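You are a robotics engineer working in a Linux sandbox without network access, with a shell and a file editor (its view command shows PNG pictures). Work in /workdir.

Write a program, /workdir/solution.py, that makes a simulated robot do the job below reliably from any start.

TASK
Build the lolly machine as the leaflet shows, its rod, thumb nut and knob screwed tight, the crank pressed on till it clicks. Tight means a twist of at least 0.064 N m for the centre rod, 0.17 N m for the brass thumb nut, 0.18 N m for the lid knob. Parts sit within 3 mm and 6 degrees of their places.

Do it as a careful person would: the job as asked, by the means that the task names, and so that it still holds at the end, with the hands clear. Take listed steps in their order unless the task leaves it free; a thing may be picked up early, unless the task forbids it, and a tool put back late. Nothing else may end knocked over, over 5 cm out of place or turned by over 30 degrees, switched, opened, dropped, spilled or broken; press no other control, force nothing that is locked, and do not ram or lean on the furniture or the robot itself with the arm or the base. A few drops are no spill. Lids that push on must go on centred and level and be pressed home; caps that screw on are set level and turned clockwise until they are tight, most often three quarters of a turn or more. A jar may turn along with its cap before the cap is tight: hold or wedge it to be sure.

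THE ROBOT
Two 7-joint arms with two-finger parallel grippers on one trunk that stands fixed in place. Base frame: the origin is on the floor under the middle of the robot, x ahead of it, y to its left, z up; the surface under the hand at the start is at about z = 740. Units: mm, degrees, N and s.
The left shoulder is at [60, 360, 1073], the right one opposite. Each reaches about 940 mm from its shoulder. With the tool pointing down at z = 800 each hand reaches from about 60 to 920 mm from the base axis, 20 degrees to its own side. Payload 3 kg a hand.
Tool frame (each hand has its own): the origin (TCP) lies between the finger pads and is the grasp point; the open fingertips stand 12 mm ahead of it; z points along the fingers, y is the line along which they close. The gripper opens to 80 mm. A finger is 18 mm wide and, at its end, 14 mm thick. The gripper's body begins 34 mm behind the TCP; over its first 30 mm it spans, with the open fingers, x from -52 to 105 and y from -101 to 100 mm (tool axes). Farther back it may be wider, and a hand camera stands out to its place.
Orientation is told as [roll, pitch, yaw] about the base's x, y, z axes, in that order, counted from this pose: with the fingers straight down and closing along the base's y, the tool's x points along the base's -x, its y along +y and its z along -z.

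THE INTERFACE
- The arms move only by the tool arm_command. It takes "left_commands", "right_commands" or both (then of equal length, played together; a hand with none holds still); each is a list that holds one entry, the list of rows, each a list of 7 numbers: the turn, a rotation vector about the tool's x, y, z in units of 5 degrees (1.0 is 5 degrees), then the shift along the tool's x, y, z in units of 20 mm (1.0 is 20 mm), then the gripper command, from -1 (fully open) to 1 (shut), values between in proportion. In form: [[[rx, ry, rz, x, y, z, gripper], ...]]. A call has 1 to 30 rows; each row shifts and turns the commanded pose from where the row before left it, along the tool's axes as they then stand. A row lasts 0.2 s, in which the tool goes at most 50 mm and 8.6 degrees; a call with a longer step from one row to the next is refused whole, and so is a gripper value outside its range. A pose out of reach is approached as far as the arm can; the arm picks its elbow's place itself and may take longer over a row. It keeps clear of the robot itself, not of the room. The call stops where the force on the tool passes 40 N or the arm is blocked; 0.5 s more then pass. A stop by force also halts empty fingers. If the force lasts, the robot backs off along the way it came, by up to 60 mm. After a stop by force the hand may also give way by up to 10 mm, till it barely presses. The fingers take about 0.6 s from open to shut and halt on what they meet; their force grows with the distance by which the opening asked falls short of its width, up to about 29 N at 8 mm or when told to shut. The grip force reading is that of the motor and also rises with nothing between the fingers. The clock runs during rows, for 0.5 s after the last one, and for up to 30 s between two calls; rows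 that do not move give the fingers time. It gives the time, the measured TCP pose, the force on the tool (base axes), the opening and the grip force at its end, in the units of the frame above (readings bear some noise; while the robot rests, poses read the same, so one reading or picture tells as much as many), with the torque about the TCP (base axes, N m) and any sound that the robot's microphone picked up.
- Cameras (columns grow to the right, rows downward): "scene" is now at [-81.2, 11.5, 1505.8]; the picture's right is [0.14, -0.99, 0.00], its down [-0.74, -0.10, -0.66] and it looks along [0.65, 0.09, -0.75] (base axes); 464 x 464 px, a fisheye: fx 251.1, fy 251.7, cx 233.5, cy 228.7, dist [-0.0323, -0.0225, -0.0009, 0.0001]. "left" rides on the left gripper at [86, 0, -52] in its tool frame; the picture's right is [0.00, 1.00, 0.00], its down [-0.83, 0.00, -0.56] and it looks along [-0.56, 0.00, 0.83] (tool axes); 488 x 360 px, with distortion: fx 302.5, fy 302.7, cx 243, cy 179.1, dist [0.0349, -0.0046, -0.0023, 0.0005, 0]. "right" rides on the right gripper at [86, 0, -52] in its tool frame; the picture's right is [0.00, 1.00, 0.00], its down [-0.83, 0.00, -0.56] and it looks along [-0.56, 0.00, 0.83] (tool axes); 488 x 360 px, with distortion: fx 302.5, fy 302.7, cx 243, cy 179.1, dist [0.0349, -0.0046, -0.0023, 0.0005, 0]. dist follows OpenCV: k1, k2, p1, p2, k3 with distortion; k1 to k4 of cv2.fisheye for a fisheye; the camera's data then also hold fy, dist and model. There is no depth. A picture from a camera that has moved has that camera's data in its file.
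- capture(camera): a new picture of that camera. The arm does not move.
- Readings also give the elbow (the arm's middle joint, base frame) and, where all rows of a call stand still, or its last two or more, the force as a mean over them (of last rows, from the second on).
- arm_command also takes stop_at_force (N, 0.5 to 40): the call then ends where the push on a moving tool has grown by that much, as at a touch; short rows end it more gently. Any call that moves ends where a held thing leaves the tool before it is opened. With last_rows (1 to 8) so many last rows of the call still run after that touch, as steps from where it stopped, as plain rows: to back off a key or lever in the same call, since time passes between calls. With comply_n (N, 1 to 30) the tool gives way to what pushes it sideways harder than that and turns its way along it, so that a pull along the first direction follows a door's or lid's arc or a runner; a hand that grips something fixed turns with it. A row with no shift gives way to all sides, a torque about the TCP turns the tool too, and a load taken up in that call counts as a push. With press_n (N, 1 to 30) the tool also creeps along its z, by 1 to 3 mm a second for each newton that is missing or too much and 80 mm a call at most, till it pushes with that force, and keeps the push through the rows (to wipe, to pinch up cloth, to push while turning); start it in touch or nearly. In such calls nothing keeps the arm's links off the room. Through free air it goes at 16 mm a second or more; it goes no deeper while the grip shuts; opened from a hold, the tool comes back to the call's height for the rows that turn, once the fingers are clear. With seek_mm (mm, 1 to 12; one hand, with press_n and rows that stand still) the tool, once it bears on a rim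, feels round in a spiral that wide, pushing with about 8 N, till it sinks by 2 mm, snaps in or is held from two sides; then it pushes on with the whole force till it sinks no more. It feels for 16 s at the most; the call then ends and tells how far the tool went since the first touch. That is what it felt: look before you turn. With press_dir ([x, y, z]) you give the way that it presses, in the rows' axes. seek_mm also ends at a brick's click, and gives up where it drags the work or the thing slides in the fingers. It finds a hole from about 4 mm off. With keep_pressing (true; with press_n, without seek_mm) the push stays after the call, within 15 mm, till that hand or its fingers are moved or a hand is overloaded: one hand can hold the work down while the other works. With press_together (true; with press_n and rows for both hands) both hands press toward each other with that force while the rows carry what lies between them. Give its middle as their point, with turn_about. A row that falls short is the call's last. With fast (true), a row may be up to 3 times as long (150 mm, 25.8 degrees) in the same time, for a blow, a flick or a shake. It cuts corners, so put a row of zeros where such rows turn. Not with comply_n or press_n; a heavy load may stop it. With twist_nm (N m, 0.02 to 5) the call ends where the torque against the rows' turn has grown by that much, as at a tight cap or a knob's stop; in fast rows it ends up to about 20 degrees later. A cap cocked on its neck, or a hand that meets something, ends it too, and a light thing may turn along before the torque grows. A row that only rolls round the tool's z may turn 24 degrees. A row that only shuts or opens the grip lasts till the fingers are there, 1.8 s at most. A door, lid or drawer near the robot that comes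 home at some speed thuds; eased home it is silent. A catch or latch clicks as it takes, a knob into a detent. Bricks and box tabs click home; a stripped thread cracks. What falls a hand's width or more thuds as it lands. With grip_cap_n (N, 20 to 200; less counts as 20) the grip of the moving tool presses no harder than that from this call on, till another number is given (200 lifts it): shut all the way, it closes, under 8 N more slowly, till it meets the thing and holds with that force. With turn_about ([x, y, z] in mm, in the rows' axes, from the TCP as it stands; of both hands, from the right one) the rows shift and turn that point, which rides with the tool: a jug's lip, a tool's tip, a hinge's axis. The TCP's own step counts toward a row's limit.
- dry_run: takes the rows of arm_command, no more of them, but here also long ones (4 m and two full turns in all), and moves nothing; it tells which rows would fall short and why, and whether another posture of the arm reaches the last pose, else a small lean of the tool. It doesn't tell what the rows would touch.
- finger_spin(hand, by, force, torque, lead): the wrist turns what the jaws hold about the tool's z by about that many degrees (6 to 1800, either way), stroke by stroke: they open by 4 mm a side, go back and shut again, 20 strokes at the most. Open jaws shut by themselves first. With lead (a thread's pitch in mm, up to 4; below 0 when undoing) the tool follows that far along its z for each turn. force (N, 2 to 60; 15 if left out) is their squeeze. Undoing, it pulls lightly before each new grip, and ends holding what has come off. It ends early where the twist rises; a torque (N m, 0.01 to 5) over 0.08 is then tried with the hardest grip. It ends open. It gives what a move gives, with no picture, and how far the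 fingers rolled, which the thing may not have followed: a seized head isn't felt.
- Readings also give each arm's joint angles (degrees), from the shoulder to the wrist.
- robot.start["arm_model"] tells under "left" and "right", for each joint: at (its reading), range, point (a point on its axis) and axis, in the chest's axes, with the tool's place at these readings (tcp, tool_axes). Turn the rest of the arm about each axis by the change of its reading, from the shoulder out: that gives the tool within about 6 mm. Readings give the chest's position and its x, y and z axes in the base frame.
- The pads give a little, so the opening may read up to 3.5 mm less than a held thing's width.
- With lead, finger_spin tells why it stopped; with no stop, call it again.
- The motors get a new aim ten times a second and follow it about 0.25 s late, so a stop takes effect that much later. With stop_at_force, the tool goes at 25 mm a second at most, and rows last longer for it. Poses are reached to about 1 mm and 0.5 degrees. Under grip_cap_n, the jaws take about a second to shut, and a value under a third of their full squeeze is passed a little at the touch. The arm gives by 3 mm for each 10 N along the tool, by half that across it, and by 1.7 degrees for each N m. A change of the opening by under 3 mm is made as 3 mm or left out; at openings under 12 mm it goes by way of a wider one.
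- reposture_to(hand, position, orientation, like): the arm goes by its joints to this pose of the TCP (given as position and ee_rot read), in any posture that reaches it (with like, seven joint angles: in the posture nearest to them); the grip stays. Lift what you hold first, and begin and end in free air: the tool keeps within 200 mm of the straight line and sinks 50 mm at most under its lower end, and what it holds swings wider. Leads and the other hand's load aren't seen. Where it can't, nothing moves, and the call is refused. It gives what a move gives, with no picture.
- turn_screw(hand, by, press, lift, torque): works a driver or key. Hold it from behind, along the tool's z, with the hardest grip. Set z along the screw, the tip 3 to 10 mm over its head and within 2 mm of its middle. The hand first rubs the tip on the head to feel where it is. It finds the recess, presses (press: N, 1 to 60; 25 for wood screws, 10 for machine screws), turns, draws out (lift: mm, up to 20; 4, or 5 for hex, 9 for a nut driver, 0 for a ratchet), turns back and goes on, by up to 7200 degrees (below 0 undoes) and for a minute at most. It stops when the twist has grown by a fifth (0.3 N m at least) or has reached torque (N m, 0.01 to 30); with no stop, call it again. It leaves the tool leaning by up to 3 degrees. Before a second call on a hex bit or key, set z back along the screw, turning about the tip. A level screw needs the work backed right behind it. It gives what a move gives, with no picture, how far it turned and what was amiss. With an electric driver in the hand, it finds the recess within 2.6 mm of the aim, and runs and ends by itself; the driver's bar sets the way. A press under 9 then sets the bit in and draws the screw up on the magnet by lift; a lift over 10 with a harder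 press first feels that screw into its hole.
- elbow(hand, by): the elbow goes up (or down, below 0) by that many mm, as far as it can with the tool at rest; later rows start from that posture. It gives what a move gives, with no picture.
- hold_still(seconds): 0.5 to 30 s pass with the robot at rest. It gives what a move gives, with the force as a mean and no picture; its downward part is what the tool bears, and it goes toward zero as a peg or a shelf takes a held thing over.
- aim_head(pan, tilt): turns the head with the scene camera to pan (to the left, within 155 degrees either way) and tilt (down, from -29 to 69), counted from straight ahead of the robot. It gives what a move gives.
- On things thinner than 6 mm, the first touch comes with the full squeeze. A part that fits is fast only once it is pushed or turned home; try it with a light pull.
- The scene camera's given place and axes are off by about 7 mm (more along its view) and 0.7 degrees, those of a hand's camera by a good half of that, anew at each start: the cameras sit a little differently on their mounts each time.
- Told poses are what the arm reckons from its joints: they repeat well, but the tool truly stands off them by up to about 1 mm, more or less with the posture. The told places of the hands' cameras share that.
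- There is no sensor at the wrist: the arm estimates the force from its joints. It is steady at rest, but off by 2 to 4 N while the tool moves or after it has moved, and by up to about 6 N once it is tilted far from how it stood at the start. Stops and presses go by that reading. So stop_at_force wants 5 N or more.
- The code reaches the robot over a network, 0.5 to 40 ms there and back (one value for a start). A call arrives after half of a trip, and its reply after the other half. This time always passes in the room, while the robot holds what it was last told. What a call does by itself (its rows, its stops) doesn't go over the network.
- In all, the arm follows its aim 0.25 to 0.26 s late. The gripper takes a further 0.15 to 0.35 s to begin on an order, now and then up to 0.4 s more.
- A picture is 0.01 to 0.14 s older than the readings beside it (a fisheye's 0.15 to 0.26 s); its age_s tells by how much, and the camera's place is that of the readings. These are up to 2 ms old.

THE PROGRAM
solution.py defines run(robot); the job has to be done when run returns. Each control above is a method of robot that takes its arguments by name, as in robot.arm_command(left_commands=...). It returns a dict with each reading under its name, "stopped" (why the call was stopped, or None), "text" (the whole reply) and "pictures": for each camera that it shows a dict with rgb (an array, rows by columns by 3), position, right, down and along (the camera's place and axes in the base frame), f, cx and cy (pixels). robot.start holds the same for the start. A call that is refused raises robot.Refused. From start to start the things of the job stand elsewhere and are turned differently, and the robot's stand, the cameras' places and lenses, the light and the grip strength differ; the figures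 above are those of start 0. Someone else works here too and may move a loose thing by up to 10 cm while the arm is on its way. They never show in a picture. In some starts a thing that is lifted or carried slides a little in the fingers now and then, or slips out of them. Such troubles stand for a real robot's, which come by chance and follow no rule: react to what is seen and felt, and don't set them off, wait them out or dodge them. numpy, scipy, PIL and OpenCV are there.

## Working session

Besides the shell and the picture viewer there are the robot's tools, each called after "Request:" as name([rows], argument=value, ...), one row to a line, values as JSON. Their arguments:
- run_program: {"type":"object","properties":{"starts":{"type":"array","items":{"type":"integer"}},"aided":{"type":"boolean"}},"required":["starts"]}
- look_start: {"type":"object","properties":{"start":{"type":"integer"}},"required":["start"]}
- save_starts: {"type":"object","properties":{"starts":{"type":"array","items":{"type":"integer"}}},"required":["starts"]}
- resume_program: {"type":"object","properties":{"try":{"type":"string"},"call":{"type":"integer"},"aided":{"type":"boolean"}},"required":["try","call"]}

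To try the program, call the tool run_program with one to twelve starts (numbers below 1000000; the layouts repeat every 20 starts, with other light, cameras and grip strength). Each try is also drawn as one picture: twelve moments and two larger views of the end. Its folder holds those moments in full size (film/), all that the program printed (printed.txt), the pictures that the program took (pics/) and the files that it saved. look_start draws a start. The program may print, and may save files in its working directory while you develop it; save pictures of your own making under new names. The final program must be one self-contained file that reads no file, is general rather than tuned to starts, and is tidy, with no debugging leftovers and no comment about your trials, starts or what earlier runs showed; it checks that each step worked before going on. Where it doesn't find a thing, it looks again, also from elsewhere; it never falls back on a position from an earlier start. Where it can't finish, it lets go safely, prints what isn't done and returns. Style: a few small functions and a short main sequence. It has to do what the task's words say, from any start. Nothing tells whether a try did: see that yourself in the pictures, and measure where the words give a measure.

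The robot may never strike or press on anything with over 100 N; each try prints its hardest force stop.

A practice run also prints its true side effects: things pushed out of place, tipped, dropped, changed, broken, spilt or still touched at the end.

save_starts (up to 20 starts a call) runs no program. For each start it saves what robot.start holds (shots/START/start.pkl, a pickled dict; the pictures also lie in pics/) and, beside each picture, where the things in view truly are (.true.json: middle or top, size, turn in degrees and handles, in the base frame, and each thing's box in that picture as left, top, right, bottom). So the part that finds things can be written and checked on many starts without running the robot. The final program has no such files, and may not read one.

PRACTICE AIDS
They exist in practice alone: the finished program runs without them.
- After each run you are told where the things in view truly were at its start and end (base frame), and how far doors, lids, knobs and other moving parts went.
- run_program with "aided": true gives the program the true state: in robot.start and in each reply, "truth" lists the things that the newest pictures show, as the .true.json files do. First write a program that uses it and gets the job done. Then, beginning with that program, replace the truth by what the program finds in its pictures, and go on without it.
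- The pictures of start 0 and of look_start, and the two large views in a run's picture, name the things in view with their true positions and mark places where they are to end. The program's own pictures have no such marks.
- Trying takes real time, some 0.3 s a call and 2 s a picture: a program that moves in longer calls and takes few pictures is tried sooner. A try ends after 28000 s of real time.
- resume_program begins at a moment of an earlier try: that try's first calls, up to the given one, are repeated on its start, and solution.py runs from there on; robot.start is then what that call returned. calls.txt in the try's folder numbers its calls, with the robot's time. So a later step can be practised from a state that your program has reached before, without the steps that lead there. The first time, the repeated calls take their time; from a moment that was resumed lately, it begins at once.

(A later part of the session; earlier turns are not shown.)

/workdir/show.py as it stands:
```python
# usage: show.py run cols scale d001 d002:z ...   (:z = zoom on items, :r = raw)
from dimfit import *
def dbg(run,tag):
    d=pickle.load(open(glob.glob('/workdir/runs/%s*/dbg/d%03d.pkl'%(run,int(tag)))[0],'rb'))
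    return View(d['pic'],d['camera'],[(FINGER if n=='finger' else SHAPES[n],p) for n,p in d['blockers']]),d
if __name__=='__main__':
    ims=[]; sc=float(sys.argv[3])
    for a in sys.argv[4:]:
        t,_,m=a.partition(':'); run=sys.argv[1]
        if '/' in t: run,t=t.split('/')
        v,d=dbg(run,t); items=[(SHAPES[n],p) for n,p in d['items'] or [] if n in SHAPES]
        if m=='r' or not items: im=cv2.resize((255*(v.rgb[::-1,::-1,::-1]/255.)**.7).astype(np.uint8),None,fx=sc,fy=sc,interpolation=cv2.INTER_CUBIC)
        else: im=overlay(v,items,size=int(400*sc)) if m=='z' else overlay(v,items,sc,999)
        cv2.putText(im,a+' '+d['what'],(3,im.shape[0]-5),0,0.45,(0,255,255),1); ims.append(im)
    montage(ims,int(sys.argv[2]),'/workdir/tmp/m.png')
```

Request:
run_program(starts=[201,203,205,207,209,211,213,214,226,229,233,238], aided=true)

```text
start 201: the program ran to its end; ended at 1390 s after 755 calls; force stops 0; side effects: none; picture: runs/051_start201/film.png
truly, at the start (base frame, mm): lolly machine body middle [601.0, -7.0, 798.0], turned -88.0 degrees; catch dish middle [432.0, 166.0, 749.0], turned -12.0 degrees; chute plate middle [513.0, 469.0, 752.0], turned -124.0 degrees; coin mechanism middle [496.0, 248.0, 771.0], turned -90.0 degrees; feed bowl middle [680.0, 503.0, 757.0], turned -4.0 degrees; portion rotor middle [640.0, 181.0, 750.0], turned -3.0 degrees; rotor guard middle [732.0, 221.0, 749.0], turned -27.0 degrees; globe seat middle [645.0, -444.0, 748.0], turned 151.0 degrees; clear globe middle [492.0, -156.0, 790.0], turned -135.0 degrees; globe top plate middle [820.0, -109.0, 749.0], turned 73.0 degrees; domed lid middle [743.0, 20.0, 756.0], turned -93.0 degrees; crank handle middle [432.0, 391.0, 748.0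], turned -43.0 degrees; centre rod middle [504.0, 163.0, 838.0], turned -90.0 degrees; brass thumb nut middle [620.0, -285.0, 747.0], turned -82.0 degrees; lid knob middle [667.0, -132.0, 751.0], turned 133.0 degrees; timber parts holder middle [504.0, 258.0, 757.0], turned -90.0 degrees
truly, at the end (base frame, mm): lolly machine body middle [511.0, 56.0, 798.0], turned -74.0 degrees; catch dish middle [453.0, 40.0, 757.0], turned 19.0 degrees; coin mechanism middle [476.0, 47.0, 817.0], turned -74.0 degrees; feed bowl middle [537.0, 64.0, 861.0], turned -6.0 degrees; portion rotor middle [536.0, 63.0, 859.0], turned 178.0 degrees; rotor guard middle [536.0, 63.0, 877.0], turned 93.0 degrees; globe seat middle [537.0, 64.0, 881.0], turned 30.0 degrees; clear globe middle [536.0, 64.0, 932.0], turned -89.0 degrees; globe top plate middle [536.0, 64.0, 984.0], turned 58.0 degrees; domed lid middle [537.0, 65.0, 996.0], turned 149.0 degrees; crank handle middle [462.0, 43.0, 811.0], turned -74.0 degrees; centre rod middle [537.0, 64.0, 937.0], turned -104.0 degrees; brass thumb nut middle [537.0, 64.0, 1000.0], turned 76.0 degrees; lid knob middle [536.0, 64.0, 1023.0], turned -80.0 degrees

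start 203: the program ran to its end; ended at 1903 s after 1194 calls; force stops 0; side effects: none; picture: runs/051_start203/film.png
truly, at the start (base frame, mm): lolly machine body middle [754.0, -83.0, 798.0], turned 53.0 degrees; catch dish middle [326.0, 78.0, 749.0], turned -36.0 degrees; chute plate middle [490.0, 416.0, 752.0], turned -93.0 degrees; coin mechanism middle [368.0, 252.0, 771.0], turned -88.0 degrees; feed bowl middle [585.0, 419.0, 757.0], turned 179.0 degrees; portion rotor middle [524.0, 301.0, 750.0], turned 138.0 degrees; rotor guard middle [524.0, 149.0, 749.0], turned -86.0 degrees; globe seat middle [599.0, -164.0, 748.0], turned -81.0 degrees; clear globe middle [534.0, -349.0, 790.0], turned -178.0 degrees; globe top plate middle [693.0, -323.0, 749.0], turned -88.0 degrees; domed lid middle [391.0, -96.0, 756.0], turned -2.0 degrees; crank handle middle [589.0, 136.0, 748.0], turned -105.0 degrees; centre rod middle [380.0, 168.0, 838.0], turned -88.0 degrees; brass thumb nut middle [560.0, 10.0, 747.0], turned 148.0 degrees; lid knob middle [601.0, 74.0, 751.0], turned -29.0 degrees; lolly machine leaflet middle [785.0, 345.0, 873.0], turned -97.0 degrees
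truly, at the end (base frame, mm): lolly machine body middle [506.0, -108.0, 798.0], turned -31.0 degrees; catch dish middle [475.0, -159.0, 757.0], turned -81.0 degrees; coin mechanism middle [487.0, -139.0, 817.0], turned -31.0 degrees; feed bowl middle [520.0, -84.0, 861.0], turned -79.0 degrees; portion rotor middle [520.0, -85.0, 859.0], turned -57.0 degrees; rotor guard middle [520.0, -85.0, 877.0], turned 84.0 degrees; globe seat middle [520.0, -85.0, 881.0], turned 25.0 degrees; clear globe middle [520.0, -86.0, 932.0], turned 151.0 degrees; domed lid middle [520.0, -86.0, 996.0], turned 42.0 degrees; crank handle middle [479.0, -151.0, 811.0], turned -31.0 degrees; centre rod middle [519.0, -85.0, 937.0], turned -117.0 degrees; lid knob middle [519.0, -85.0, 1023.0], turned -55.0 degrees

start 205: the program ran to its end; ended at 3462 s after 2837 calls; force stops 0; side effects: none; picture: runs/051_start205/film.png
truly, at the start (base frame, mm): lolly machine body middle [599.0, -26.0, 798.0], turned -43.0 degrees; catch dish middle [549.0, -174.0, 749.0], turned -84.0 degrees; chute plate middle [443.0, 9.0, 752.0], turned 88.0 degrees; coin mechanism middle [418.0, 185.0, 771.0], turned -97.0 degrees; feed bowl middle [587.0, 370.0, 757.0], turned 168.0 degrees; portion rotor middle [742.0, 255.0, 750.0], turned -21.0 degrees; rotor guard middle [555.0, 207.0, 749.0], turned -109.0 degrees; globe seat middle [415.0, -95.0, 748.0], turned -53.0 degrees; clear globe middle [554.0, -363.0, 790.0], turned 8.0 degrees; globe top plate middle [465.0, -213.0, 749.0], turned 136.0 degrees; domed lid middle [763.0, -192.0, 756.0], turned -47.0 degrees; crank handle middle [639.0, 129.0, 748.0], turned -147.0 degrees; centre rod middle [416.0, 99.0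, 838.0], turned -97.0 degrees; brass thumb nut middle [622.0, -207.0, 747.0], turned -12.0 degrees; lid knob middle [676.0, -229.0, 751.0], turned 36.0 degrees; timber parts holder middle [428.0, 194.0, 757.0], turned -97.0 degrees
truly, at the end (base frame, mm): lolly machine body middle [633.0, -45.0, 798.0], turned -45.0 degrees; catch dish middle [591.0, -87.0, 757.0], turned 165.0 degrees; chute plate middle [608.0, -70.0, 780.0], turned -45.0 degrees; coin mechanism middle [665.0, -167.0, 752.0], turned 169.0 degrees; feed bowl middle [587.0, 370.0, 757.0], turned 168.0 degrees; portion rotor middle [742.0, 255.0, 750.0], turned -21.0 degrees; rotor guard middle [555.0, 207.0, 749.0], turned -109.0 degrees; globe seat middle [415.0, -95.0, 748.0], turned -53.0 degrees; domed lid middle [763.0, -192.0, 756.0], turned -47.0 degrees; brass thumb nut middle [622.0, -207.0, 747.0], turned -12.0 degrees; lid knob middle [676.0, -229.0, 751.0], turned 36.0 degrees; lolly machine leaflet middle [903.0, 213.0, 873.0], turned -88.0 degrees

start 207: the program ran to its end; ended at 2366 s after 1349 calls; force stops 0; side effects: none; picture: runs/051_start207/film.png
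truly, at the start (base frame, mm): lolly machine body middle [506.0, -50.0, 798.0], turned -102.0 degrees; catch dish middle [302.0, 265.0, 749.0], turned -53.0 degrees; chute plate middle [343.0, 47.0, 752.0], turned 37.0 degrees; coin mechanism middle [399.0, 230.0, 771.0], turned -99.0 degrees; feed bowl middle [321.0, -50.0, 757.0], turned -129.0 degrees; portion rotor middle [550.0, -234.0, 750.0], turned -1.0 degrees; rotor guard middle [503.0, 179.0, 749.0], turned -91.0 degrees; globe seat middle [396.0, -206.0, 748.0], turned 26.0 degrees; clear globe middle [586.0, -435.0, 790.0], turned -48.0 degrees; globe top plate middle [427.0, -308.0, 749.0], turned 153.0 degrees; domed lid middle [278.0, -168.0, 756.0], turned -7.0 degrees; crank handle middle [574.0, 108.0, 748.0], turned 89.0 degrees; centre rod middle [394.0, 145.0, 838.0], turned -99.0 degrees; timber parts holder middle [409.0, 239.0, 757.0], turned -99.0 degrees; lolly machine leaflet middle [845.0, 113.0, 873.0], turned -97.0 degrees
truly, at the end (base frame, mm): lolly machine body middle [538.0, -75.0, 798.0], turned -32.0 degrees; catch dish middle [506.0, -125.0, 757.0], turned -15.0 degrees; chute plate middle [519.0, -104.0, 780.0], turned -32.0 degrees; coin mechanism middle [518.0, -105.0, 817.0], turned -32.0 degrees; feed bowl middle [552.0, -52.0, 861.0], turned 106.0 degrees; portion rotor middle [552.0, -53.0, 859.0], turned -47.0 degrees; rotor guard middle [552.0, -53.0, 877.0], turned 117.0 degrees; globe seat middle [552.0, -52.0, 881.0], turned 10.0 degrees; clear globe middle [552.0, -53.0, 932.0], turned 25.0 degrees; domed lid middle [553.0, -53.0, 996.0], turned -153.0 degrees; crank handle middle [510.0, -118.0, 811.0], turned -32.0 degrees; centre rod middle [552.0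, -52.0, 937.0], turned -120.0 degrees

start 209: the program ran to its end; ended at 1337 s after 754 calls; force stops 0; side effects: none; picture: runs/051_start209/film.png
truly, at the start (base frame, mm): lolly machine body middle [572.0, -66.0, 798.0], turned -170.0 degrees; catch dish middle [338.0, 343.0, 749.0], turned -113.0 degrees; chute plate middle [465.0, 126.0, 752.0], turned 94.0 degrees; coin mechanism middle [406.0, 293.0, 771.0], turned -92.0 degrees; feed bowl middle [671.0, 369.0, 757.0], turned 134.0 degrees; portion rotor middle [662.0, 223.0, 750.0], turned -48.0 degrees; rotor guard middle [543.0, 403.0, 749.0], turned -176.0 degrees; globe seat middle [666.0, -277.0, 748.0], turned 48.0 degrees; clear globe middle [490.0, -427.0, 790.0], turned 123.0 degrees; globe top plate middle [564.0, -229.0, 749.0], turned -70.0 degrees; domed lid middle [646.0, 101.0, 756.0], turned 3.0 degrees; centre rod middle [412.0, 207.0, 838.0], turned -92.0 degrees; lid knob middle [573.0, 129.0, 751.0], turned 11.0 degrees; timber parts holder middle [415.0, 302.0, 757.0], turned -92.0 degrees
truly, at the end (base frame, mm): lolly machine body middle [577.0, -71.0, 798.0], turned -170.0 degrees; catch dish middle [566.0, -13.0, 757.0], turned -12.0 degrees; chute plate middle [571.0, -37.0, 780.0], turned -170.0 degrees; coin mechanism middle [571.0, -35.0, 817.0], turned -170.0 degrees; feed bowl middle [582.0, -98.0, 861.0], turned -129.0 degrees; portion rotor middle [582.0, -98.0, 859.0], turned 67.0 degrees; rotor guard middle [582.0, -97.0, 877.0], turned 75.0 degrees; globe seat middle [582.0, -98.0, 881.0], turned -151.0 degrees; clear globe middle [583.0, -97.0, 932.0], turned -105.0 degrees; globe top plate middle [583.0, -97.0, 984.0],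 turned -149.0 degrees; crank handle middle [568.0, -21.0, 811.0], turned -170.0 degrees; centre rod middle [582.0, -97.0, 937.0], turned 101.0 degrees; brass thumb nut middle [582.0, -97.0, 1000.0], turned -8.0 degrees

start 211: the program ran to its end; ended at 1590 s after 928 calls; force stops 0; side effects: none; picture: runs/051_start211/film.png
truly, at the start (base frame, mm): lolly machine body middle [698.0, 364.0, 798.0], turned 151.0 degrees; catch dish middle [498.0, 113.0, 749.0], turned -43.0 degrees; chute plate middle [568.0, 297.0, 752.0], turned -98.0 degrees; coin mechanism middle [488.0, 294.0, 771.0], turned -95.0 degrees; feed bowl middle [700.0, 134.0, 757.0], turned 13.0 degrees; portion rotor middle [758.0, -109.0, 750.0], turned -163.0 degrees; rotor guard middle [419.0, 286.0, 749.0], turned -80.0 degrees; globe seat middle [658.0, -71.0, 748.0], turned 112.0 degrees; clear globe middle [814.0, -253.0, 790.0], turned 109.0 degrees; globe top plate middle [548.0, -193.0, 749.0], turned 116.0 degrees; domed lid middle [665.0, -230.0, 756.0], turned -49.0 degrees; crank handle middle [462.0, -21.0, 748.0], turned 158.0 degrees; centre rod middle [489.0, 208.0, 838.0], turned -95.0 degrees; brass thumb nut middle [679.0, 13.0, 747.0], turned 37.0 degrees; lid knob middle [386.0, -158.0, 751.0], turned 8.0 degrees; timber parts holder middle [497.0, 303.0, 757.0], turned -95.0 degrees
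truly, at the end (base frame, mm): lolly machine body middle [692.0, 265.0, 798.0], turned -165.0 degrees; catch dish middle [676.0, 323.0, 757.0], turned 76.0 degrees; chute plate middle [682.0, 298.0, 780.0], turned -165.0 degrees; coin mechanism middle [682.0, 300.0, 817.0], turned -165.0 degrees; feed bowl middle [699.0, 240.0, 861.0], turned -4.0 degrees; portion rotor middle [699.0, 240.0, 859.0], turned -14.0 degrees; rotor guard middle [698.0, 239.0, 877.0], turned -81.0 degrees; globe seat middle [698.0, 240.0, 881.0], turned 139.0 degrees; clear globe middle [699.0, 240.0, 932.0], turned 94.0 degrees; domed lid middle [700.0, 238.0, 996.0], turned -108.0 degrees; crank handle middle [678.0, 314.0, 811.0], turned -165.0 degrees; centre rod middle [698.0, 239.0, 937.0], turned 105.0 degrees; lid knob middle [698.0, 239.0, 1023.0], turned -152.0 degrees

start 213: the program ran to its end; ended at 1582 s after 879 calls; force stops 0; side effects: none; picture: runs/051_start213/film.png
truly, at the start (base frame, mm): lolly machine body middle [547.0, 131.0, 798.0], turned -2.0 degrees; catch dish middle [423.0, -107.0, 749.0], turned 97.0 degrees; chute plate middle [386.0, 418.0, 752.0], turned 96.0 degrees; coin mechanism middle [402.0, 232.0, 771.0], turned -80.0 degrees; feed bowl middle [557.0, 410.0, 757.0], turned 148.0 degrees; portion rotor middle [691.0, 154.0, 750.0], turned -88.0 degrees; rotor guard middle [663.0, 434.0, 749.0], turned 179.0 degrees; globe seat middle [382.0, 36.0, 748.0], turned -148.0 degrees; clear globe middle [670.0, -297.0, 790.0], turned -75.0 degrees; globe top plate middle [571.0, -127.0, 749.0], turned -151.0 degrees; domed lid middle [712.0, 4.0, 756.0], turned -106.0 degrees; crank handle middle [655.0, 291.0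, 748.0], turned -13.0 degrees; centre rod middle [425.0, 149.0, 838.0], turned -80.0 degrees; brass thumb nut middle [576.0, -47.0, 747.0], turned 74.0 degrees; lid knob middle [675.0, -108.0, 751.0], turned 176.0 degrees; timber parts holder middle [409.0, 243.0, 757.0], turned -80.0 degrees
truly, at the end (base frame, mm): lolly machine body middle [555.0, 171.0, 798.0], turned 166.0 degrees; catch dish middle [569.0, 229.0, 757.0], turned -137.0 degrees; chute plate middle [562.0, 205.0, 780.0], turned 166.0 degrees; coin mechanism middle [563.0, 206.0, 817.0], turned 166.0 degrees; feed bowl middle [548.0, 145.0, 861.0], turned 59.0 degrees; portion rotor middle [548.0, 145.0, 859.0], turned 154.0 degrees; rotor guard middle [548.0, 145.0, 877.0], turned 106.0 degrees; globe seat middle [548.0, 145.0, 881.0], turned -40.0 degrees; clear globe middle [548.0, 145.0, 932.0], turned 1.0 degrees; domed lid middle [548.0, 146.0, 996.0], turned 135.0 degrees; crank handle middle [567.0, 221.0, 811.0], turned 166.0 degrees; centre rod middle [548.0, 145.0, 937.0], turned 47.0 degrees; lid knob middle [548.0, 145.0, 1023.0], turned -151.0 degrees

start 214: the program ran to its end; ended at 1528 s after 853 calls; force stops 0; side effects: none; picture: runs/051_start214/film.png
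truly, at the start (base frame, mm): lolly machine body middle [515.0, -107.0, 798.0], turned 117.0 degrees; catch dish middle [577.0, 175.0, 749.0], turned 173.0 degrees; chute plate middle [568.0, 95.0, 752.0], turned -52.0 degrees; coin mechanism middle [393.0, 186.0, 771.0], turned -101.0 degrees; feed bowl middle [682.0, 269.0, 757.0], turned 153.0 degrees; portion rotor middle [700.0, 3.0, 750.0], turned -26.0 degrees; rotor guard middle [510.0, 309.0, 749.0], turned -130.0 degrees; globe seat middle [357.0, -434.0, 748.0], turned 49.0 degrees; clear globe middle [658.0, -480.0, 790.0], turned -166.0 degrees; globe top plate middle [477.0, -397.0, 749.0], turned 128.0 degrees; domed lid middle [626.0, -298.0, 756.0], turned 77.0 degrees; centre rod middle [385.0, 101.0, 838.0], turned -101.0 degrees; brass thumb nut middle [681.0, -66.0, 747.0], turned -37.0 degrees; lid knob middle [367.0, -69.0, 751.0], turned -105.0 degrees; timber parts holder middle [403.0, 194.0, 757.0], turned -101.0 degrees; lolly machine leaflet middle [907.0, 124.0, 873.0], turned -88.0 degrees
truly, at the end (base frame, mm): lolly machine body middle [544.0, -78.0, 798.0], turned -46.0 degrees; feed bowl middle [563.0, -60.0, 861.0], turned 103.0 degrees; portion rotor middle [563.0, -59.0, 859.0], turned 108.0 degrees; rotor guard middle [563.0, -60.0, 877.0], turned 94.0 degrees; globe seat middle [562.0, -60.0, 881.0], turned 170.0 degrees; clear globe middle [562.0, -60.0, 932.0], turned -122.0 degrees; domed lid middle [562.0, -60.0, 996.0], turned 92.0 degrees; centre rod middle [563.0, -60.0, 937.0], turned -117.0 degrees; lid knob middle [563.0, -60.0, 1023.0], turned 38.0 degrees

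start 226: the program ran to its end; ended at 1522 s after 840 calls; force stops 0; side effects: none; picture: runs/051_start226/film.png
truly, at the start (base frame, mm): lolly machine body middle [661.0, -79.0, 798.0], turned -99.0 degrees; catch dish middle [389.0, -102.0, 749.0], turned 44.0 degrees; chute plate middle [322.0, -3.0, 752.0], turned 23.0 degrees; coin mechanism middle [357.0, 221.0, 771.0], turned -86.0 degrees; feed bowl middle [483.0, 158.0, 757.0], turned -63.0 degrees; portion rotor middle [602.0, 157.0, 750.0], turned -152.0 degrees; rotor guard middle [472.0, -18.0, 749.0], turned 29.0 degrees; globe seat middle [500.0, -124.0, 748.0], turned -180.0 degrees; clear globe middle [538.0, -422.0, 790.0], turned 121.0 degrees; globe top plate middle [508.0, -235.0, 749.0], turned -171.0 degrees; domed lid middle [613.0, -223.0, 756.0], turned -2.0 degrees; crank handle middle [377.0, 56.0, 748.0], turned -180.0 degrees; centre rod middle [371.0, 136.0, 838.0], turned -86.0 degrees; lid knob middle [306.0, -293.0, 751.0], turned 174.0 degrees; timber parts holder middle [365.0, 231.0, 757.0], turned -86.0 degrees
truly, at the end (base frame, mm): lolly machine body middle [616.0, -18.0, 798.0], turned -121.0 degrees; chute plate middle [587.0, 0.0, 780.0], turned -121.0 degrees; coin mechanism middle [585.0, 0.0, 817.0], turned -121.0 degrees; feed bowl middle [640.0, -32.0, 861.0], turned 69.0 degrees; portion rotor middle [640.0, -32.0, 859.0], turned -33.0 degrees; rotor guard middle [639.0, -31.0, 877.0], turned -3.0 degrees; globe seat middle [640.0, -31.0, 881.0], turned -149.0 degrees; clear globe middle [639.0, -30.0, 932.0], turned -105.0 degrees; domed lid middle [639.0, -31.0, 996.0], turned -108.0 degrees; crank handle middle [572.0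, 8.0, 811.0], turned -121.0 degrees; centre rod middle [639.0, -32.0, 937.0], turned 122.0 degrees; lid knob middle [639.0, -32.0, 1023.0], turned -116.0 degrees

start 229: the program ran to its end; ended at 1455 s after 867 calls; force stops 0; side effects: none; picture: runs/051_start229/film.png
truly, at the start (base frame, mm): lolly machine body middle [572.0, -66.0, 798.0], turned -170.0 degrees; catch dish middle [338.0, 343.0, 749.0], turned -113.0 degrees; chute plate middle [465.0, 126.0, 752.0], turned 94.0 degrees; coin mechanism middle [406.0, 293.0, 771.0], turned -92.0 degrees; feed bowl middle [671.0, 369.0, 757.0], turned 134.0 degrees; portion rotor middle [662.0, 223.0, 750.0], turned -48.0 degrees; rotor guard middle [543.0, 403.0, 749.0], turned -176.0 degrees; globe seat middle [666.0, -277.0, 748.0], turned 48.0 degrees; clear globe middle [490.0, -427.0, 790.0], turned 123.0 degrees; globe top plate middle [564.0, -229.0, 749.0], turned -70.0 degrees; domed lid middle [646.0, 101.0, 756.0], turned 3.0 degrees; centre rod middle [412.0, 207.0, 838.0], turned -92.0 degrees; lid knob middle [573.0, 129.0, 751.0], turned 11.0 degrees; timber parts holder middle [415.0, 302.0, 757.0], turned -92.0 degrees
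truly, at the end (base frame, mm): lolly machine body middle [576.0, -74.0, 798.0], turned -170.0 degrees; chute plate middle [571.0, -39.0, 780.0], turned -170.0 degrees; coin mechanism middle [570.0, -38.0, 817.0], turned -170.0 degrees; feed bowl middle [582.0, -101.0, 861.0], turned -129.0 degrees; portion rotor middle [582.0, -100.0, 859.0], turned 6.0 degrees; rotor guard middle [581.0, -100.0, 877.0], turned 74.0 degrees; globe seat middle [582.0, -101.0, 881.0], turned -149.0 degrees; clear globe middle [582.0, -100.0, 932.0], turned -105.0 degrees; globe top plate middle [581.0, -101.0, 984.0], turned 44.0 degrees; crank handle middle [567.0, -24.0, 811.0], turned -170.0 degrees; centre rod middle [581.0, -100.0, 937.0], turned 10.0 degrees; brass thumb nut middle [581.0, -100.0, 1000.0], turned 145.0 degrees

start 233: the program ran to its end; ended at 994 s after 572 calls; force stops 0; side effects: none; picture: runs/051_start233/film.png
truly, at the start (base frame, mm): lolly machine body middle [547.0, 131.0, 798.0], turned -2.0 degrees; catch dish middle [423.0, -107.0, 749.0], turned 97.0 degrees; chute plate middle [386.0, 418.0, 752.0], turned 96.0 degrees; coin mechanism middle [402.0, 232.0, 771.0], turned -80.0 degrees; feed bowl middle [557.0, 410.0, 757.0], turned 148.0 degrees; portion rotor middle [691.0, 154.0, 750.0], turned -88.0 degrees; rotor guard middle [663.0, 434.0, 749.0], turned 179.0 degrees; globe seat middle [382.0, 36.0, 748.0], turned -148.0 degrees; clear globe middle [670.0, -297.0, 790.0], turned -75.0 degrees; globe top plate middle [571.0, -127.0, 749.0], turned -151.0 degrees; domed lid middle [712.0, 4.0, 756.0], turned -106.0 degrees; crank handle middle [655.0, 291.0, 748.0], turned -13.0 degrees; centre rod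 middle [425.0, 149.0, 838.0], turned -80.0 degrees; brass thumb nut middle [576.0, -47.0, 747.0], turned 74.0 degrees; lid knob middle [675.0, -108.0, 751.0], turned 176.0 degrees; timber parts holder middle [409.0, 243.0, 757.0], turned -80.0 degrees
truly, at the end (base frame, mm): crank handle middle [424.0, 276.0, 756.0], turned 37.0 degrees; timber parts holder middle [410.0, 242.0, 757.0], turned -80.0 degrees

start 238: the program ran to its end; ended at 1518 s after 862 calls; force stops 0; side effects: none; picture: runs/051_start238/film.png
truly, at the start (base frame, mm): lolly machine body middle [589.0, 87.0, 798.0], turned -90.0 degrees; catch dish middle [696.0, 479.0, 749.0], turned -59.0 degrees; chute plate middle [425.0, 155.0, 752.0], turned 14.0 degrees; coin mechanism middle [424.0, 360.0, 771.0], turned -91.0 degrees; feed bowl middle [552.0, 456.0, 757.0], turned 73.0 degrees; portion rotor middle [654.0, 203.0, 750.0], turned -149.0 degrees; rotor guard middle [687.0, 338.0, 749.0], turned -64.0 degrees; globe seat middle [572.0, -47.0, 748.0], turned 118.0 degrees; clear globe middle [709.0, -289.0, 790.0], turned 32.0 degrees; globe top plate middle [427.0, -244.0, 749.0], turned -66.0 degrees; domed lid middle [416.0, -91.0, 756.0], turned -83.0 degrees; crank handle middle [578.0, 253.0, 748.0], turned -145.0 degrees; centre rod middle [431.0, 274.0, 838.0], turned -91.0 degrees; timber parts holder middle [433.0, 369.0, 757.0], turned -91.0 degrees
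truly, at the end (base frame, mm): lolly machine body middle [594.0, 88.0, 798.0], turned -91.0 degrees; feed bowl middle [621.0, 87.0, 861.0], turned -112.0 degrees; portion rotor middle [621.0, 87.0, 859.0], turned -15.0 degrees; rotor guard middle [621.0, 87.0, 877.0], turned 54.0 degrees; globe seat middle [621.0, 88.0, 881.0], turned 130.0 degrees; clear globe middle [621.0, 88.0, 932.0], turned 90.0 degrees; domed lid middle [622.0, 88.0, 996.0], turned -114.0 degrees; centre rod middle [621.0, 87.0, 937.0], turned -119.0 degrees; lid knob middle [621.0, 87.0, 1023.0], turned -119.0 degrees; timber parts holder middle [432.0, 369.0, 757.0], turned -91.0 degrees
```

```bash
cd /workdir; ./ev 051 'cocked' 140 | uniq | head -90; grep -h "SURVEY OFF" runs/051*/log.txt | grep -E "[0-9]{2}\.[0-9]" | cut -c1-100
```

```text
== 051_start201
754 DONE
== 051_start203
799 not ready nut -4.04 [0. 0. 1.] nut left 18.3 47.65 [0. 0. 1.]
810 TROUBLE the nut is not where it was
811 NOW nut [560, 10, 747] 148 0
852 TROUBLE the nut slipped out of the fingers [560.07 9.02 846.75]
853 NOW nut [597, 37, 747] 93 180
896 TROUBLE the nut slipped out of the fingers [590.78 24.48 952.85]
897 NOW nut [598, 38, 755] 117 101
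919 not ready nut -99 [0. 1. 0.] nut left -0.68 48.6 [0. 0.21 0.98]
980 TROUBLE the nut slipped out of the fingers [514.12 103.91 821.44]
981 NOW nut [475, 154, 751] -136 90
1006 not ready nut -99 [0. 1. 0.] nut left 15.22 53.86 [0. 0.42 0.91]
1193 DONE
== 051_start205
344 cocked crank d052 [-1.11 0. -0.18 -2. 0. 1.57] 0.22
344 cocked crank d053 [-1.11 0. -0.18 -2. 0. 1.57] 0.22
344 cocked crank d054 [-1.11 0. -0.18 -2. 0. 1.57] 0.22
344 TROUBLE the crank is not fast in its place
345 NOW crank [588, -89, 772] -13 150
361 cocked crank d062 [ 0.15 -0.92 1.05 2.6 0. -1.26] 0.23
361 cocked crank d063 [ 0.15 -0.92 1.05 2.6 0. -1.26] 0.23
361 cocked crank d064 [ 0.15 -0.92 1.05 2.6 0. -1.26] 0.23
471 not ready crank -99 [-0.51 0.86 0.05] crank left 0.23 28.19 [-0.7 -0.71 0.08]
512 not ready crank -99 [ 0.59 -0.79 0.14] crank left 35.86 45.42 [ 0.5 -0.52 0.69]
554 not ready crank -19.14 [0. 0.24 0.97] crank right -1.08 20.13 [0. 0.24 0.97]
566 > arm_command the right forearm leant on something, up to 46 N | hardest press of base, trunk or arm so far: 46 N | stopped in row 1 (ri
566 TROUBLE the right hand was held up: stopped in row 1 (right hand): the arm was blocked (forearm on something outside); the commanded pos
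592 not ready crank -18.77 [0. 0.24 0.97] crank left -0.96 34.86 [0. 0.24 0.97]
756 cocked crank d135 [ 0.88 -0.69 -0.47 1.94 -0. 0.15] 0.25
756 cocked crank d136 [ 0.88 -0.69 -0.47 1.94 -0. 0.15] 0.25
756 cocked crank d137 [ 0.88 -0.69 -0.47 1.94 -0. 0.15] 0.25
757 NOW crank [521, -136, 748] -70 104
773 cocked crank d145 [ 0.75 -0.41 -0.56 2.8 -0. 1.42] 0.26
773 cocked crank d146 [ 0.75 -0.41 -0.56 2.8 -0. 1.42] 0.26
773 cocked crank d147 [ 0.75 -0.41 -0.56 2.8 -0. 1.42] 0.26
1185 TROUBLE the crank does not go in
1186 NOW crank [599, -78, 815] -46 88
1603 NOW crank [602, -75, 810] -46 90
1635 not ready crank -99 [-0.05 0.28 0.96] crank left 31.71 36.99 [0. 0.24 0.97]
2058 NOW crank [602, -76, 812] -48 89
2489 NOW crank [601, -77, 811] -46 91
2829 cocked crank d510 [ 0.45 -0.32 -0.59 2.69 0. 1.13] 0.25
2829 cocked crank d511 [ 0.45 -0.32 -0.59 2.69 0. 1.13] 0.25
2829 cocked crank d512 [ 0.45 -0.32 -0.59 2.69 0. 1.13] 0.25
2830 NOW crank [489, -139, 751] -81 180
2830 FAILED the crank could not be fitted
== 051_start207
213 TROUBLE the coin slipped out of the fingers [408.4 228.5 792.7]
214 NOW coin [337, 250, 754] -129 4
275 not ready coin -99 [ 0. -1. 0.] coin right 22.76 33.48 [ 0. -1. 0.]
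280 TROUBLE the coin is not where it was
281 NOW coin [278, 293, 752] -127 0
343 > arm_command right hand out of reach, approached as far as the arm can: row 10 (row 10: the arm would meet the other arm; short by 10 m
344 not ready coin -99 [ 0. -1. 0.] coin right 19.31 23.45 [ 0. -0.05 1. ]
345 > arm_command right hand out of reach, approached as far as the arm can: row 2 (row 2: the arm would meet the other arm; short by 4 mm a
346 TROUBLE the right hand was held up: out of reach
407 > arm_command right hand out of reach, approached as far as the arm can: row 9 (row 9: the arm would meet the other arm; short by 3 mm a
408 not ready coin -99 [ 0. -1. 0.] coin right 2 29.03 [ 0. -0.05 1. ]
409 > arm_command right hand out of reach, approached as far as the arm can: row 2 (row 2: the arm would meet the other arm; short by 2 mm a
471 not ready coin -99 [ 0. -1. 0.] coin right 25.44 53.86 [ 0. -1. 0.]
494 > arm_command left hand out of reach, approached as far as the arm can: row 27 (row 27: the arm would meet the other arm; short by 6 mm 
509 not ready coin -99 [ 0. -1. 0.] coin right 17.68 38.83 [ 0. -0.05 1. ]
556 not ready coin -99 [ 0. 0.38 -0.92] coin right 32.96 40.93 [ 0. -0.98 -0.21]
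602 not ready coin -99 [ 0. -1. 0.] coin right 29.18 46.88 [ 0. -0.05 1. ]
1164 TROUBLE the nut slipped out of the fingers [475.45 78.1 760.55]
1165 NOW nut [483, 79, 747] -16 0
1348 DONE
== 051_start209
753 DONE
== 051_start211
118 not ready chute -7.37 [0. 0.28 0.96] chute left -0.43 48.05 [0. 0.28 0.96]
726 not ready lid -99 [0. 0. 1.] lid right 54.85 57.54 [0. 0. 1.]
927 DONE
== 051_start213
103 TROUBLE the dish is not where it was
104 NOW dish [372, -39, 749] 95 0
340 TROUBLE the rod slipped out of the fingers [424.78 150.38 791.29]
341 NOW rod [424, 150, 838] -80 0
878 DONE
== 051_start214
100 TROUBLE the dish is not where it was
101 NOW dish [503, 173, 749] 173 0
636 not ready nut -58 [0. 0. 1.] nut right 15.35 40.25 [0. 0. 1.]
852 DONE
== 051_start226
226 not ready crank -30.45 [0. 0.24 0.97] crank right 19.48 28.97 [0. 0.24 0.97]
839 DONE
== 051_start229
```

```bash
cd /workdir && for s in 229 233 238; do ./ev 051_start$s '' 130; done; ./lr 051_start205 225 345 130 60 | grep -vE "machine|cocked|TOUCH" | tail -32
```

```text
== 051_start229
403 TROUBLE the rotor slipped out of the fingers [644.58 140.12 817.44]
404 NOW rotor [624, 174, 750] -108 0
866 DONE
== 051_start233
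248 TROUBLE the crank is not where it was
249 NOW crank [686, 335, 748] -12 104
292 TROUBLE the crank slipped out of the fingers [640.04 269.28 857.74]
293 NOW crank [422, 277, 756] 37 104
344 not ready crank -5.8 [0. 0.24 0.97] crank left -4.74 53.72 [0. 0.24 0.97]
392 TROUBLE something is in the way of the crank
432 NOW crank [423, 277, 756] 37 104
458 not ready crank -7.61 [0.01 0.25 0.97] crank left -2.9 53 [0. 0.24 0.97]
503 not ready crank -7.76 [0.04 0.2 0.98] crank left -4.02 56.2 [0. 0.24 0.97]
554 not ready crank -7.9 [0.03 0.21 0.98] crank left -3.99 32.4 [0. 0.24 0.97]
565 NOW crank [424, 276, 756] 37 104
565 FAILED the crank could not be fitted
== 051_start238
213 not ready crank -11.36 [0. 0.24 0.97] crank left 28.22 38.31 [0. 0.24 0.97]
861 DONE
[296 370s] push   1.98 -1.79 [-0.3 -2.3 -2. ]
[297 370s] push   5.66 1.76 [ 1.2  1.3 -3. ]
[298 371s] push   6.3 -1.71 [-1.5 -0.9 -2.8]
[299 372s] push   7.28 -6.87 [-5.2 -4.5 -1.9]
[300 373s] push   8.71 -9.06 [-6.7 -6.1 -0.5]
[301 373s] push   10.57 -11.8 [-8.4 -8.3 -2.1]
[302 374s] push   11.42 -11.51 [-8.  -8.3 -2.3]
[307 380s] push   1.99 2.29 [ 2.2  1.  -0.9]
[308 380s] push   4.1 1.96 [ 2.5  0.2 -2.2]
[309 381s] push   5.51 2.03 [ 2.5  0.3 -0.2]
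[310 382s] push   7.92 1.56 [1.2 1.  0. ]
[311 383s] push   10.33 1.54 [0.8 1.4 0. ]
[312 384s] push   11.74 2.4 [ 1.7  1.7 -1. ]
[313 384s] push   13.81 1.77 [ 1.3  1.2 -2.5]
[314 385s] push   15.72 2.34 [ 1.9  1.4 -2.5]
[315 386s] push   18.12 2.15 [ 2.1  0.9 -0.5]
[316 386s] push   19.68 3.86 [2.2 3.3 0.2]
[317 387s] push   22.22 2.44 [1.  2.5 1.1]
[318 388s] push   23.35 1.26 [-0.8  2.7  1.1]
[319 389s] push   25.76 0.74 [-0.3  1.4  1.1]
[320 390s] push   28.38 0.43 [0.5 0.1 1.1]
[321 390s] push   29.79 0.3 [ 0.5 -0.1  0.6]
[322 391s] push   32.06 0.48 [ 1.4 -0.8 -0.7]
[323 392s] push   33.83 0.59 [ 0.9 -0.1 -0.1]
[324 392s] push   35.39 -0.47 [ 0.1 -0.8  0. ]
[325 393s] push   35.53 -5.54 [-3.  -4.9  1.1]
[326 394s] push   36.96 -7.67 [-4.7 -6.2  0.8]
[336 407s] inspect crank d047 [-0.4   0.32  0.26 -0.1  -0.   -0.04] 0.23
[340 411s] inspect crank d049 [-0.17  0.49  0.28 -0.11 -0.   -0.05] 0.19
[344 414s] inspect crank d051 [ 0.53  0.59  0.31 -0.11  0.    0.11] 0.21
[344 414s] TROUBLE the crank is not fast in its place  [0. 0. 0.]
[345 414s] NOW crank [588.0, -89.0, 772.0] -13.0 150 @ 345
```

```bash
cd /workdir && ./lr 051_start205 225 296 150 60 | tail -22; grep -E "(load crank|brace)" runs/051_start205/log.txt | sed -n '8,16p' | cut -c1-150;  grep -E "fed crank" runs/051_start205/log.txt | sed -n '8,22p' | cut -c1-100
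```

```text
[231 289s] slotted coin  [ 0.34 -0.29 12.61] [ 2.1  0.  -1.6]
[237 296s] inspect coin d036 [ 0.53 -0.44 -0.29  0.52  0.16 -0.  ] 0.55
[237 296s] TRUTH body [ -0.97 -27.47  58.  ] yaw -0.24 tilt 0 [  0. 117.] @ 237
[237 296s] TRUTH coin [  0.21 -63.52  77.  ] yaw -0.24 tilt 92 [ 53. 100.] @ 237
[238 298s] plan crank  right 10.71 39.17 0
[246 316s] measure crank d037 [ 0.85 -1.06  0.25  0.   -0.24 -0.96] 0.58 0.6
[250 320s] measure crank d038 [-0.12 -0.04 -0.02  0.    0.03  0.11] 0.51 0.42
[256 326s] gripped crank  39.2 40 [ 0.9  1.  -1.4]
[258 327s] load crank d039 [-0.2  -0.25 -0.04 -0.04  0.07 -0.02] 0.56 0.57 39.2 
[263 334s] load crank d040 [0.   0.13 0.03 0.06 0.03 0.01] 0.54 0.72 39.2 
[267 338s] brace   41.02 [ -0.8   56.78  76.67 -68.94   0.    57.85]
[270 346s]    > arm_command stopped in row 6 (left hand): TOUCH
[270 346s] fed crank  [ 0.29 -0.03 14.17] [ 2.2  0.6 -4.1] 0
[273 348s] load crank d042 [ 4.44 -0.05 -3.13 -0.18  0.21  0.02] 0.37 0.59 39.2 SLID
[282 357s]    > arm_command stopped in row 13 (right hand): TOUCH
[282 357s] fed crank  [-0.45 -0.69 -4.68] [-0.3  1.3 -1.3] 0
[285 359s] load crank d044 [ 0.   -0.06  0.02 -0.04 -0.07 -0.01] 0.61 0.66 39.2 
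[294 368s]    > arm_command stopped in row 11 (right hand): TOUCH
[294 368s] fed crank  [ 0.32 -0.15  0.92] [ 1.1  0.3 -0.3] 0
[295 369s] push   0.29 -2.32 [-1.4 -1.9 -0.8]
[296 370s] push   1.98 -1.79 [-0.3 -2.3 -2. ]
[531 808s] load crank d097 [ 0.16 -0.24 -0.49 -0.41 -2.56  0.4 ] 0.34 0.56 9.4 SLID
[536 813s] load crank d098 [ 0.   -0.    0.3   0.04 -0.01  0.01] 0.44 0.6 9.4 
[611 982s] load crank d111 [-0.18 -0.61 -0.03 -0.03 -0.01 -0.1 ] 0.61 0.66 39.2 
[616 988s] load crank d112 [ 0.01 -0.05 -0.14 -0.1  -0.13  0.11] 0.48 0.65 39.2 
[651 1062s] load crank d118 [ 0.05 -0.03 -0.01 -0.01  0.08  0.01] 0.53 0.58 39.2 
[656 1068s] load crank d119 [ 0.01  0.01  0.13  0.05  0.15 -0.04] 0.58 0.68 39.2 
[660 1072s] brace   40.18 [ -3.04  54.96  82.52  -0.   -39.04 -92.38]
[666 1082s] load crank d121 [ 0.    0.01 -0.04  0.19  0.15 -0.14] 0.37 0.55 39.2 
[678 1094s] load crank d123 [ 0.   -0.03 -0.01  0.09  0.06 -0.1 ] 0.39 0.54 39.2 
[709 1124s] fed crank  [-0.36 -0.23 -0.73] [-1.5  0.3 -2.5] 0
[823 1281s] fed crank  [ 0.34  0.29 13.85] [ 0.5 -0.7 -0.5] 0
[835 1292s] fed crank  [ 0.11 -0.11 -4.76] [-0.2  0.6  0.5] 0
[847 1304s] fed crank  [-0.71  0.17 -6.78] [-0.7  0.8  0.7] 0
[859 1315s] fed crank  [-0.09  0.53 -5.51] [ 0.4  0.3 -1.3] 0
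[871 1326s] fed crank  [-1.53 -0.45 -6.59] [-0.1  1.3  0.8] 0
[883 1337s] fed crank  [-1.28 -0.16 -4.98] [ 0.8 -1.4 -0.9] 0
[895 1348s] fed crank  [ 0.39 -1.28 -6.27] [ 1.  -0.1 -0.6] 0
[902 1356s] fed crank  [-0.75 -1.01 -4.53] [ 1.  -1.4 -1.5] 0
[914 1367s] fed crank  [ 0.51 -0.14 -5.19] [ 1.8  1.5 -0.8] 0
[923 1376s] fed crank  [-0.14 -0.52 -6.41] [0.6 0.5 0.1] 0
[929 1383s] fed crank  [-0.04 -0.05 -6.43] [ 0.1  1.2 -3.8] 0
[941 1394s] fed crank  [-0.05 -0.27 -6.66] [-0.4 -0.3 -1.7] 0
[952 1405s] fed crank  [-0.62 -0.61 -5.23] [-1.   0.7 -0.5] 0
[964 1416s] fed crank  [-0.27 -0.51 -5.49] [ 1.3 -0.3  0.4] 0
```

```bash
cd /workdir && grep -E "^\[(26[0-9]|27[0-9]|28[0-9]|33[0-9]) .*machine" runs/051_start205/log.txt | cut -c1-120; ./lr 051_start205 660 757 110 90 | grep -vE "cocked|TOUCH" | sed -e 's/ *\[[^]]*\]$//' -e 's/^\[\([0-9]*\) [0-9]*s\]/\1/' -e 's/  */ /g' | tr '\n' ';'; python3 show.py 051_start205 3 1 40:r 42:z 44:r 47:r 123:r 130:r
```

```text
[263 334s] machine  d041 [-0.24 -1.68 -0.41] 0.43
[273 348s] machine  d043 [ 0.36 -0.31 -0.13] 0.34
[285 359s] machine  d045 [ 0.15  0.03 -0.58] 0.4
[336 407s] machine  d046 [-0.22  2.83  1.82] 0.46
660 > arm_command hardest press of base, trunk or arm so far: 46 N;660 brace 40.18;661 > arm_command hardest press of base, trunk or arm so far: 46 N;662 > arm_command hardest press of base, trunk or arm so far: 46 N;663 > arm_command hardest press of base, trunk or arm so far: 46 N;663 fed crank [-0.4 -0.44 14. ] [ 1.1 1.5 -1. ] 0;664 > arm_command hardest press of base, trunk or arm so far: 46 N;665 > arm_command hardest press of base, trunk or arm so far: 46 N;666 load crank d121 [ 0. 0.01 -0.04 0.19 0.15 -0.14] 0.37 0.55 39.2 ;667 > arm_command hardest press of base, trunk or arm so far: 46 N;668 > arm_command hardest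 press of base, trunk or arm so far: 46 N;669 > arm_command hardest press of base, trunk or arm so far: 46 N;670 > arm_command hardest press of base, trunk or arm so far: 46 N;671 > arm_command hardest press of base, trunk or arm so far: 46 N;672 > arm_command hardest press of base, trunk or arm so far: 46 N;673 > arm_command hardest press of base, trunk or arm so far: 46 N;674 > arm_command hardest press of base, trunk or arm so far: 46 N;675 > arm_command hardest press of base, trunk or arm so far: 46 N;675 fed crank [ 1.34 -0.45 -5.88] [ 2. 1.2 -0.2] 0;676 > arm_command hardest press of base, trunk or arm so far: 46 N;677 > arm_command hardest press of base, trunk or arm so far: 46 N;678 load crank d123 [ 0. -0.03 -0.01 0.09 0.06 -0.1 ] 0.39 0.54 39.2 ;679 > arm_command hardest press of base, trunk or arm so far: 46 N;680 > arm_command hardest press of base, trunk or arm so far: 46 N;681 > arm_command hardest press of base, trunk or arm so far: 46 N;682 > arm_command hardest press of base, trunk or arm so far: 46 N;683 > arm_command hardest press of base, trunk or arm so far: 46 N;684 > arm_command hardest press of base, trunk or arm so far: 46 N;685 > arm_command hardest press of base, trunk or arm so far: 46 N;685 fed crank [ 0.06 -0.2 -5.74] [-1. 1.7 -1.4] 0;686 > arm_command hardest press of base, trunk or arm so far: 46 N;687 > arm_command hardest press of base, trunk or arm so far: 46 N;688 load crank d125 [ 4.31 0.08 -2.8 -0.16 -2.27 0.19] 0.38 0.59 39.2 SLID;689 > arm_command hardest press of base, trunk or arm so far: 46 N;690 > arm_command hardest press of base, trunk or arm so far: 46 N;691 > arm_command hardest press of base, trunk or arm so far: 46 N;692 > arm_command hardest press of base, trunk or arm so far: 46 N;693 > arm_command hardest press of base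, trunk or arm so far: 46 N;694 > arm_command hardest press of base, trunk or arm so far: 46 N;695 > arm_command hardest press of base, trunk or arm so far: 46 N;696 > arm_command hardest press of base, trunk or arm so far: 46 N;697 > arm_command hardest press of base, trunk or arm so far: 46 N;697 fed crank [-0.23 0.65 -6.98] [ 0.4 -1.2 -1.3] 0;698 > arm_command hardest press of base, trunk or arm so far: 46 N;699 > arm_command hardest press of base, trunk or arm so far: 46 N;700 load crank d127 [-0. -0.08 -0.07 0.05 -0.05 -0.06] 0.55 0.52 39.2 ;701 > arm_command hardest press of base, trunk or arm so far: 46 N;702 > arm_command hardest press of base, trunk or arm so far: 46 N;703 > arm_command hardest press of base, trunk or arm so far: 46 N;704 > arm_command hardest press of base, trunk or arm so far: 46 N;705 > arm_command hardest press of base, trunk or arm so far: 46 N;706 > arm_command hardest press of base, trunk or arm so far: 46 N;707 > arm_command hardest press of base, trunk or arm so far: 46 N;708 > arm_command hardest press of base, trunk or arm so far: 46 N;709 > arm_command hardest press of base, trunk or arm so far: 46 N | stopped in row 11 (right hand);709 fed crank [-0.36 -0.23 -0.73] [-1.5 0.3 -2.5] 0;710 > arm_command hardest press of base, trunk or arm so far: 46 N;710 push 1.84 -0.19;711 > arm_command hardest press of base, trunk or arm so far: 46 N;711 push 3.98 0.64;712 > arm_command hardest press of base, trunk or arm so far: 46 N;712 push 5.67 -0.18;713 > arm_command hardest press of base, trunk or arm so far: 46 N;713 push 7.93 -0.08;714 > arm_command hardest press of base, trunk or arm so far: 46 N;714 push 10.06 0.43;715 > arm_command hardest press of base, trunk or arm so far: 46 N;715 push 11.68 0.66;716 > arm_command hardest press of base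, trunk or arm so far: 46 N;717 > arm_command hardest press of base, trunk or arm so far: 46 N;718 > arm_command hardest press of base, trunk or arm so far: 46 N;719 > arm_command hardest press of base, trunk or arm so far: 46 N;720 > arm_command hardest press of base, trunk or arm so far: 46 N;720 push 2.34 2.07;721 > arm_command hardest press of base, trunk or arm so far: 46 N;721 push 3.68 -0.07;722 > arm_command hardest press of base, trunk or arm so far: 46 N;722 push 5.95 0.54;723 > arm_command hardest press of base, trunk or arm so far: 46 N;723 push 8.42 0.66;724 > arm_command hardest press of base, trunk or arm so far: 46 N;724 push 10.12 0.61;725 > arm_command hardest press of base, trunk or arm so far: 46 N;725 push 12.24 1.98;726 > arm_command hardest press of base, trunk or arm so far: 46 N;726 push 13.59 1.59;727 > arm_command hardest press of base, trunk or arm so far: 46 N;727 push 16.55 1.26;728 > arm_command hardest press of base, trunk or arm so far: 46 N;728 push 18.18 0.35;
```

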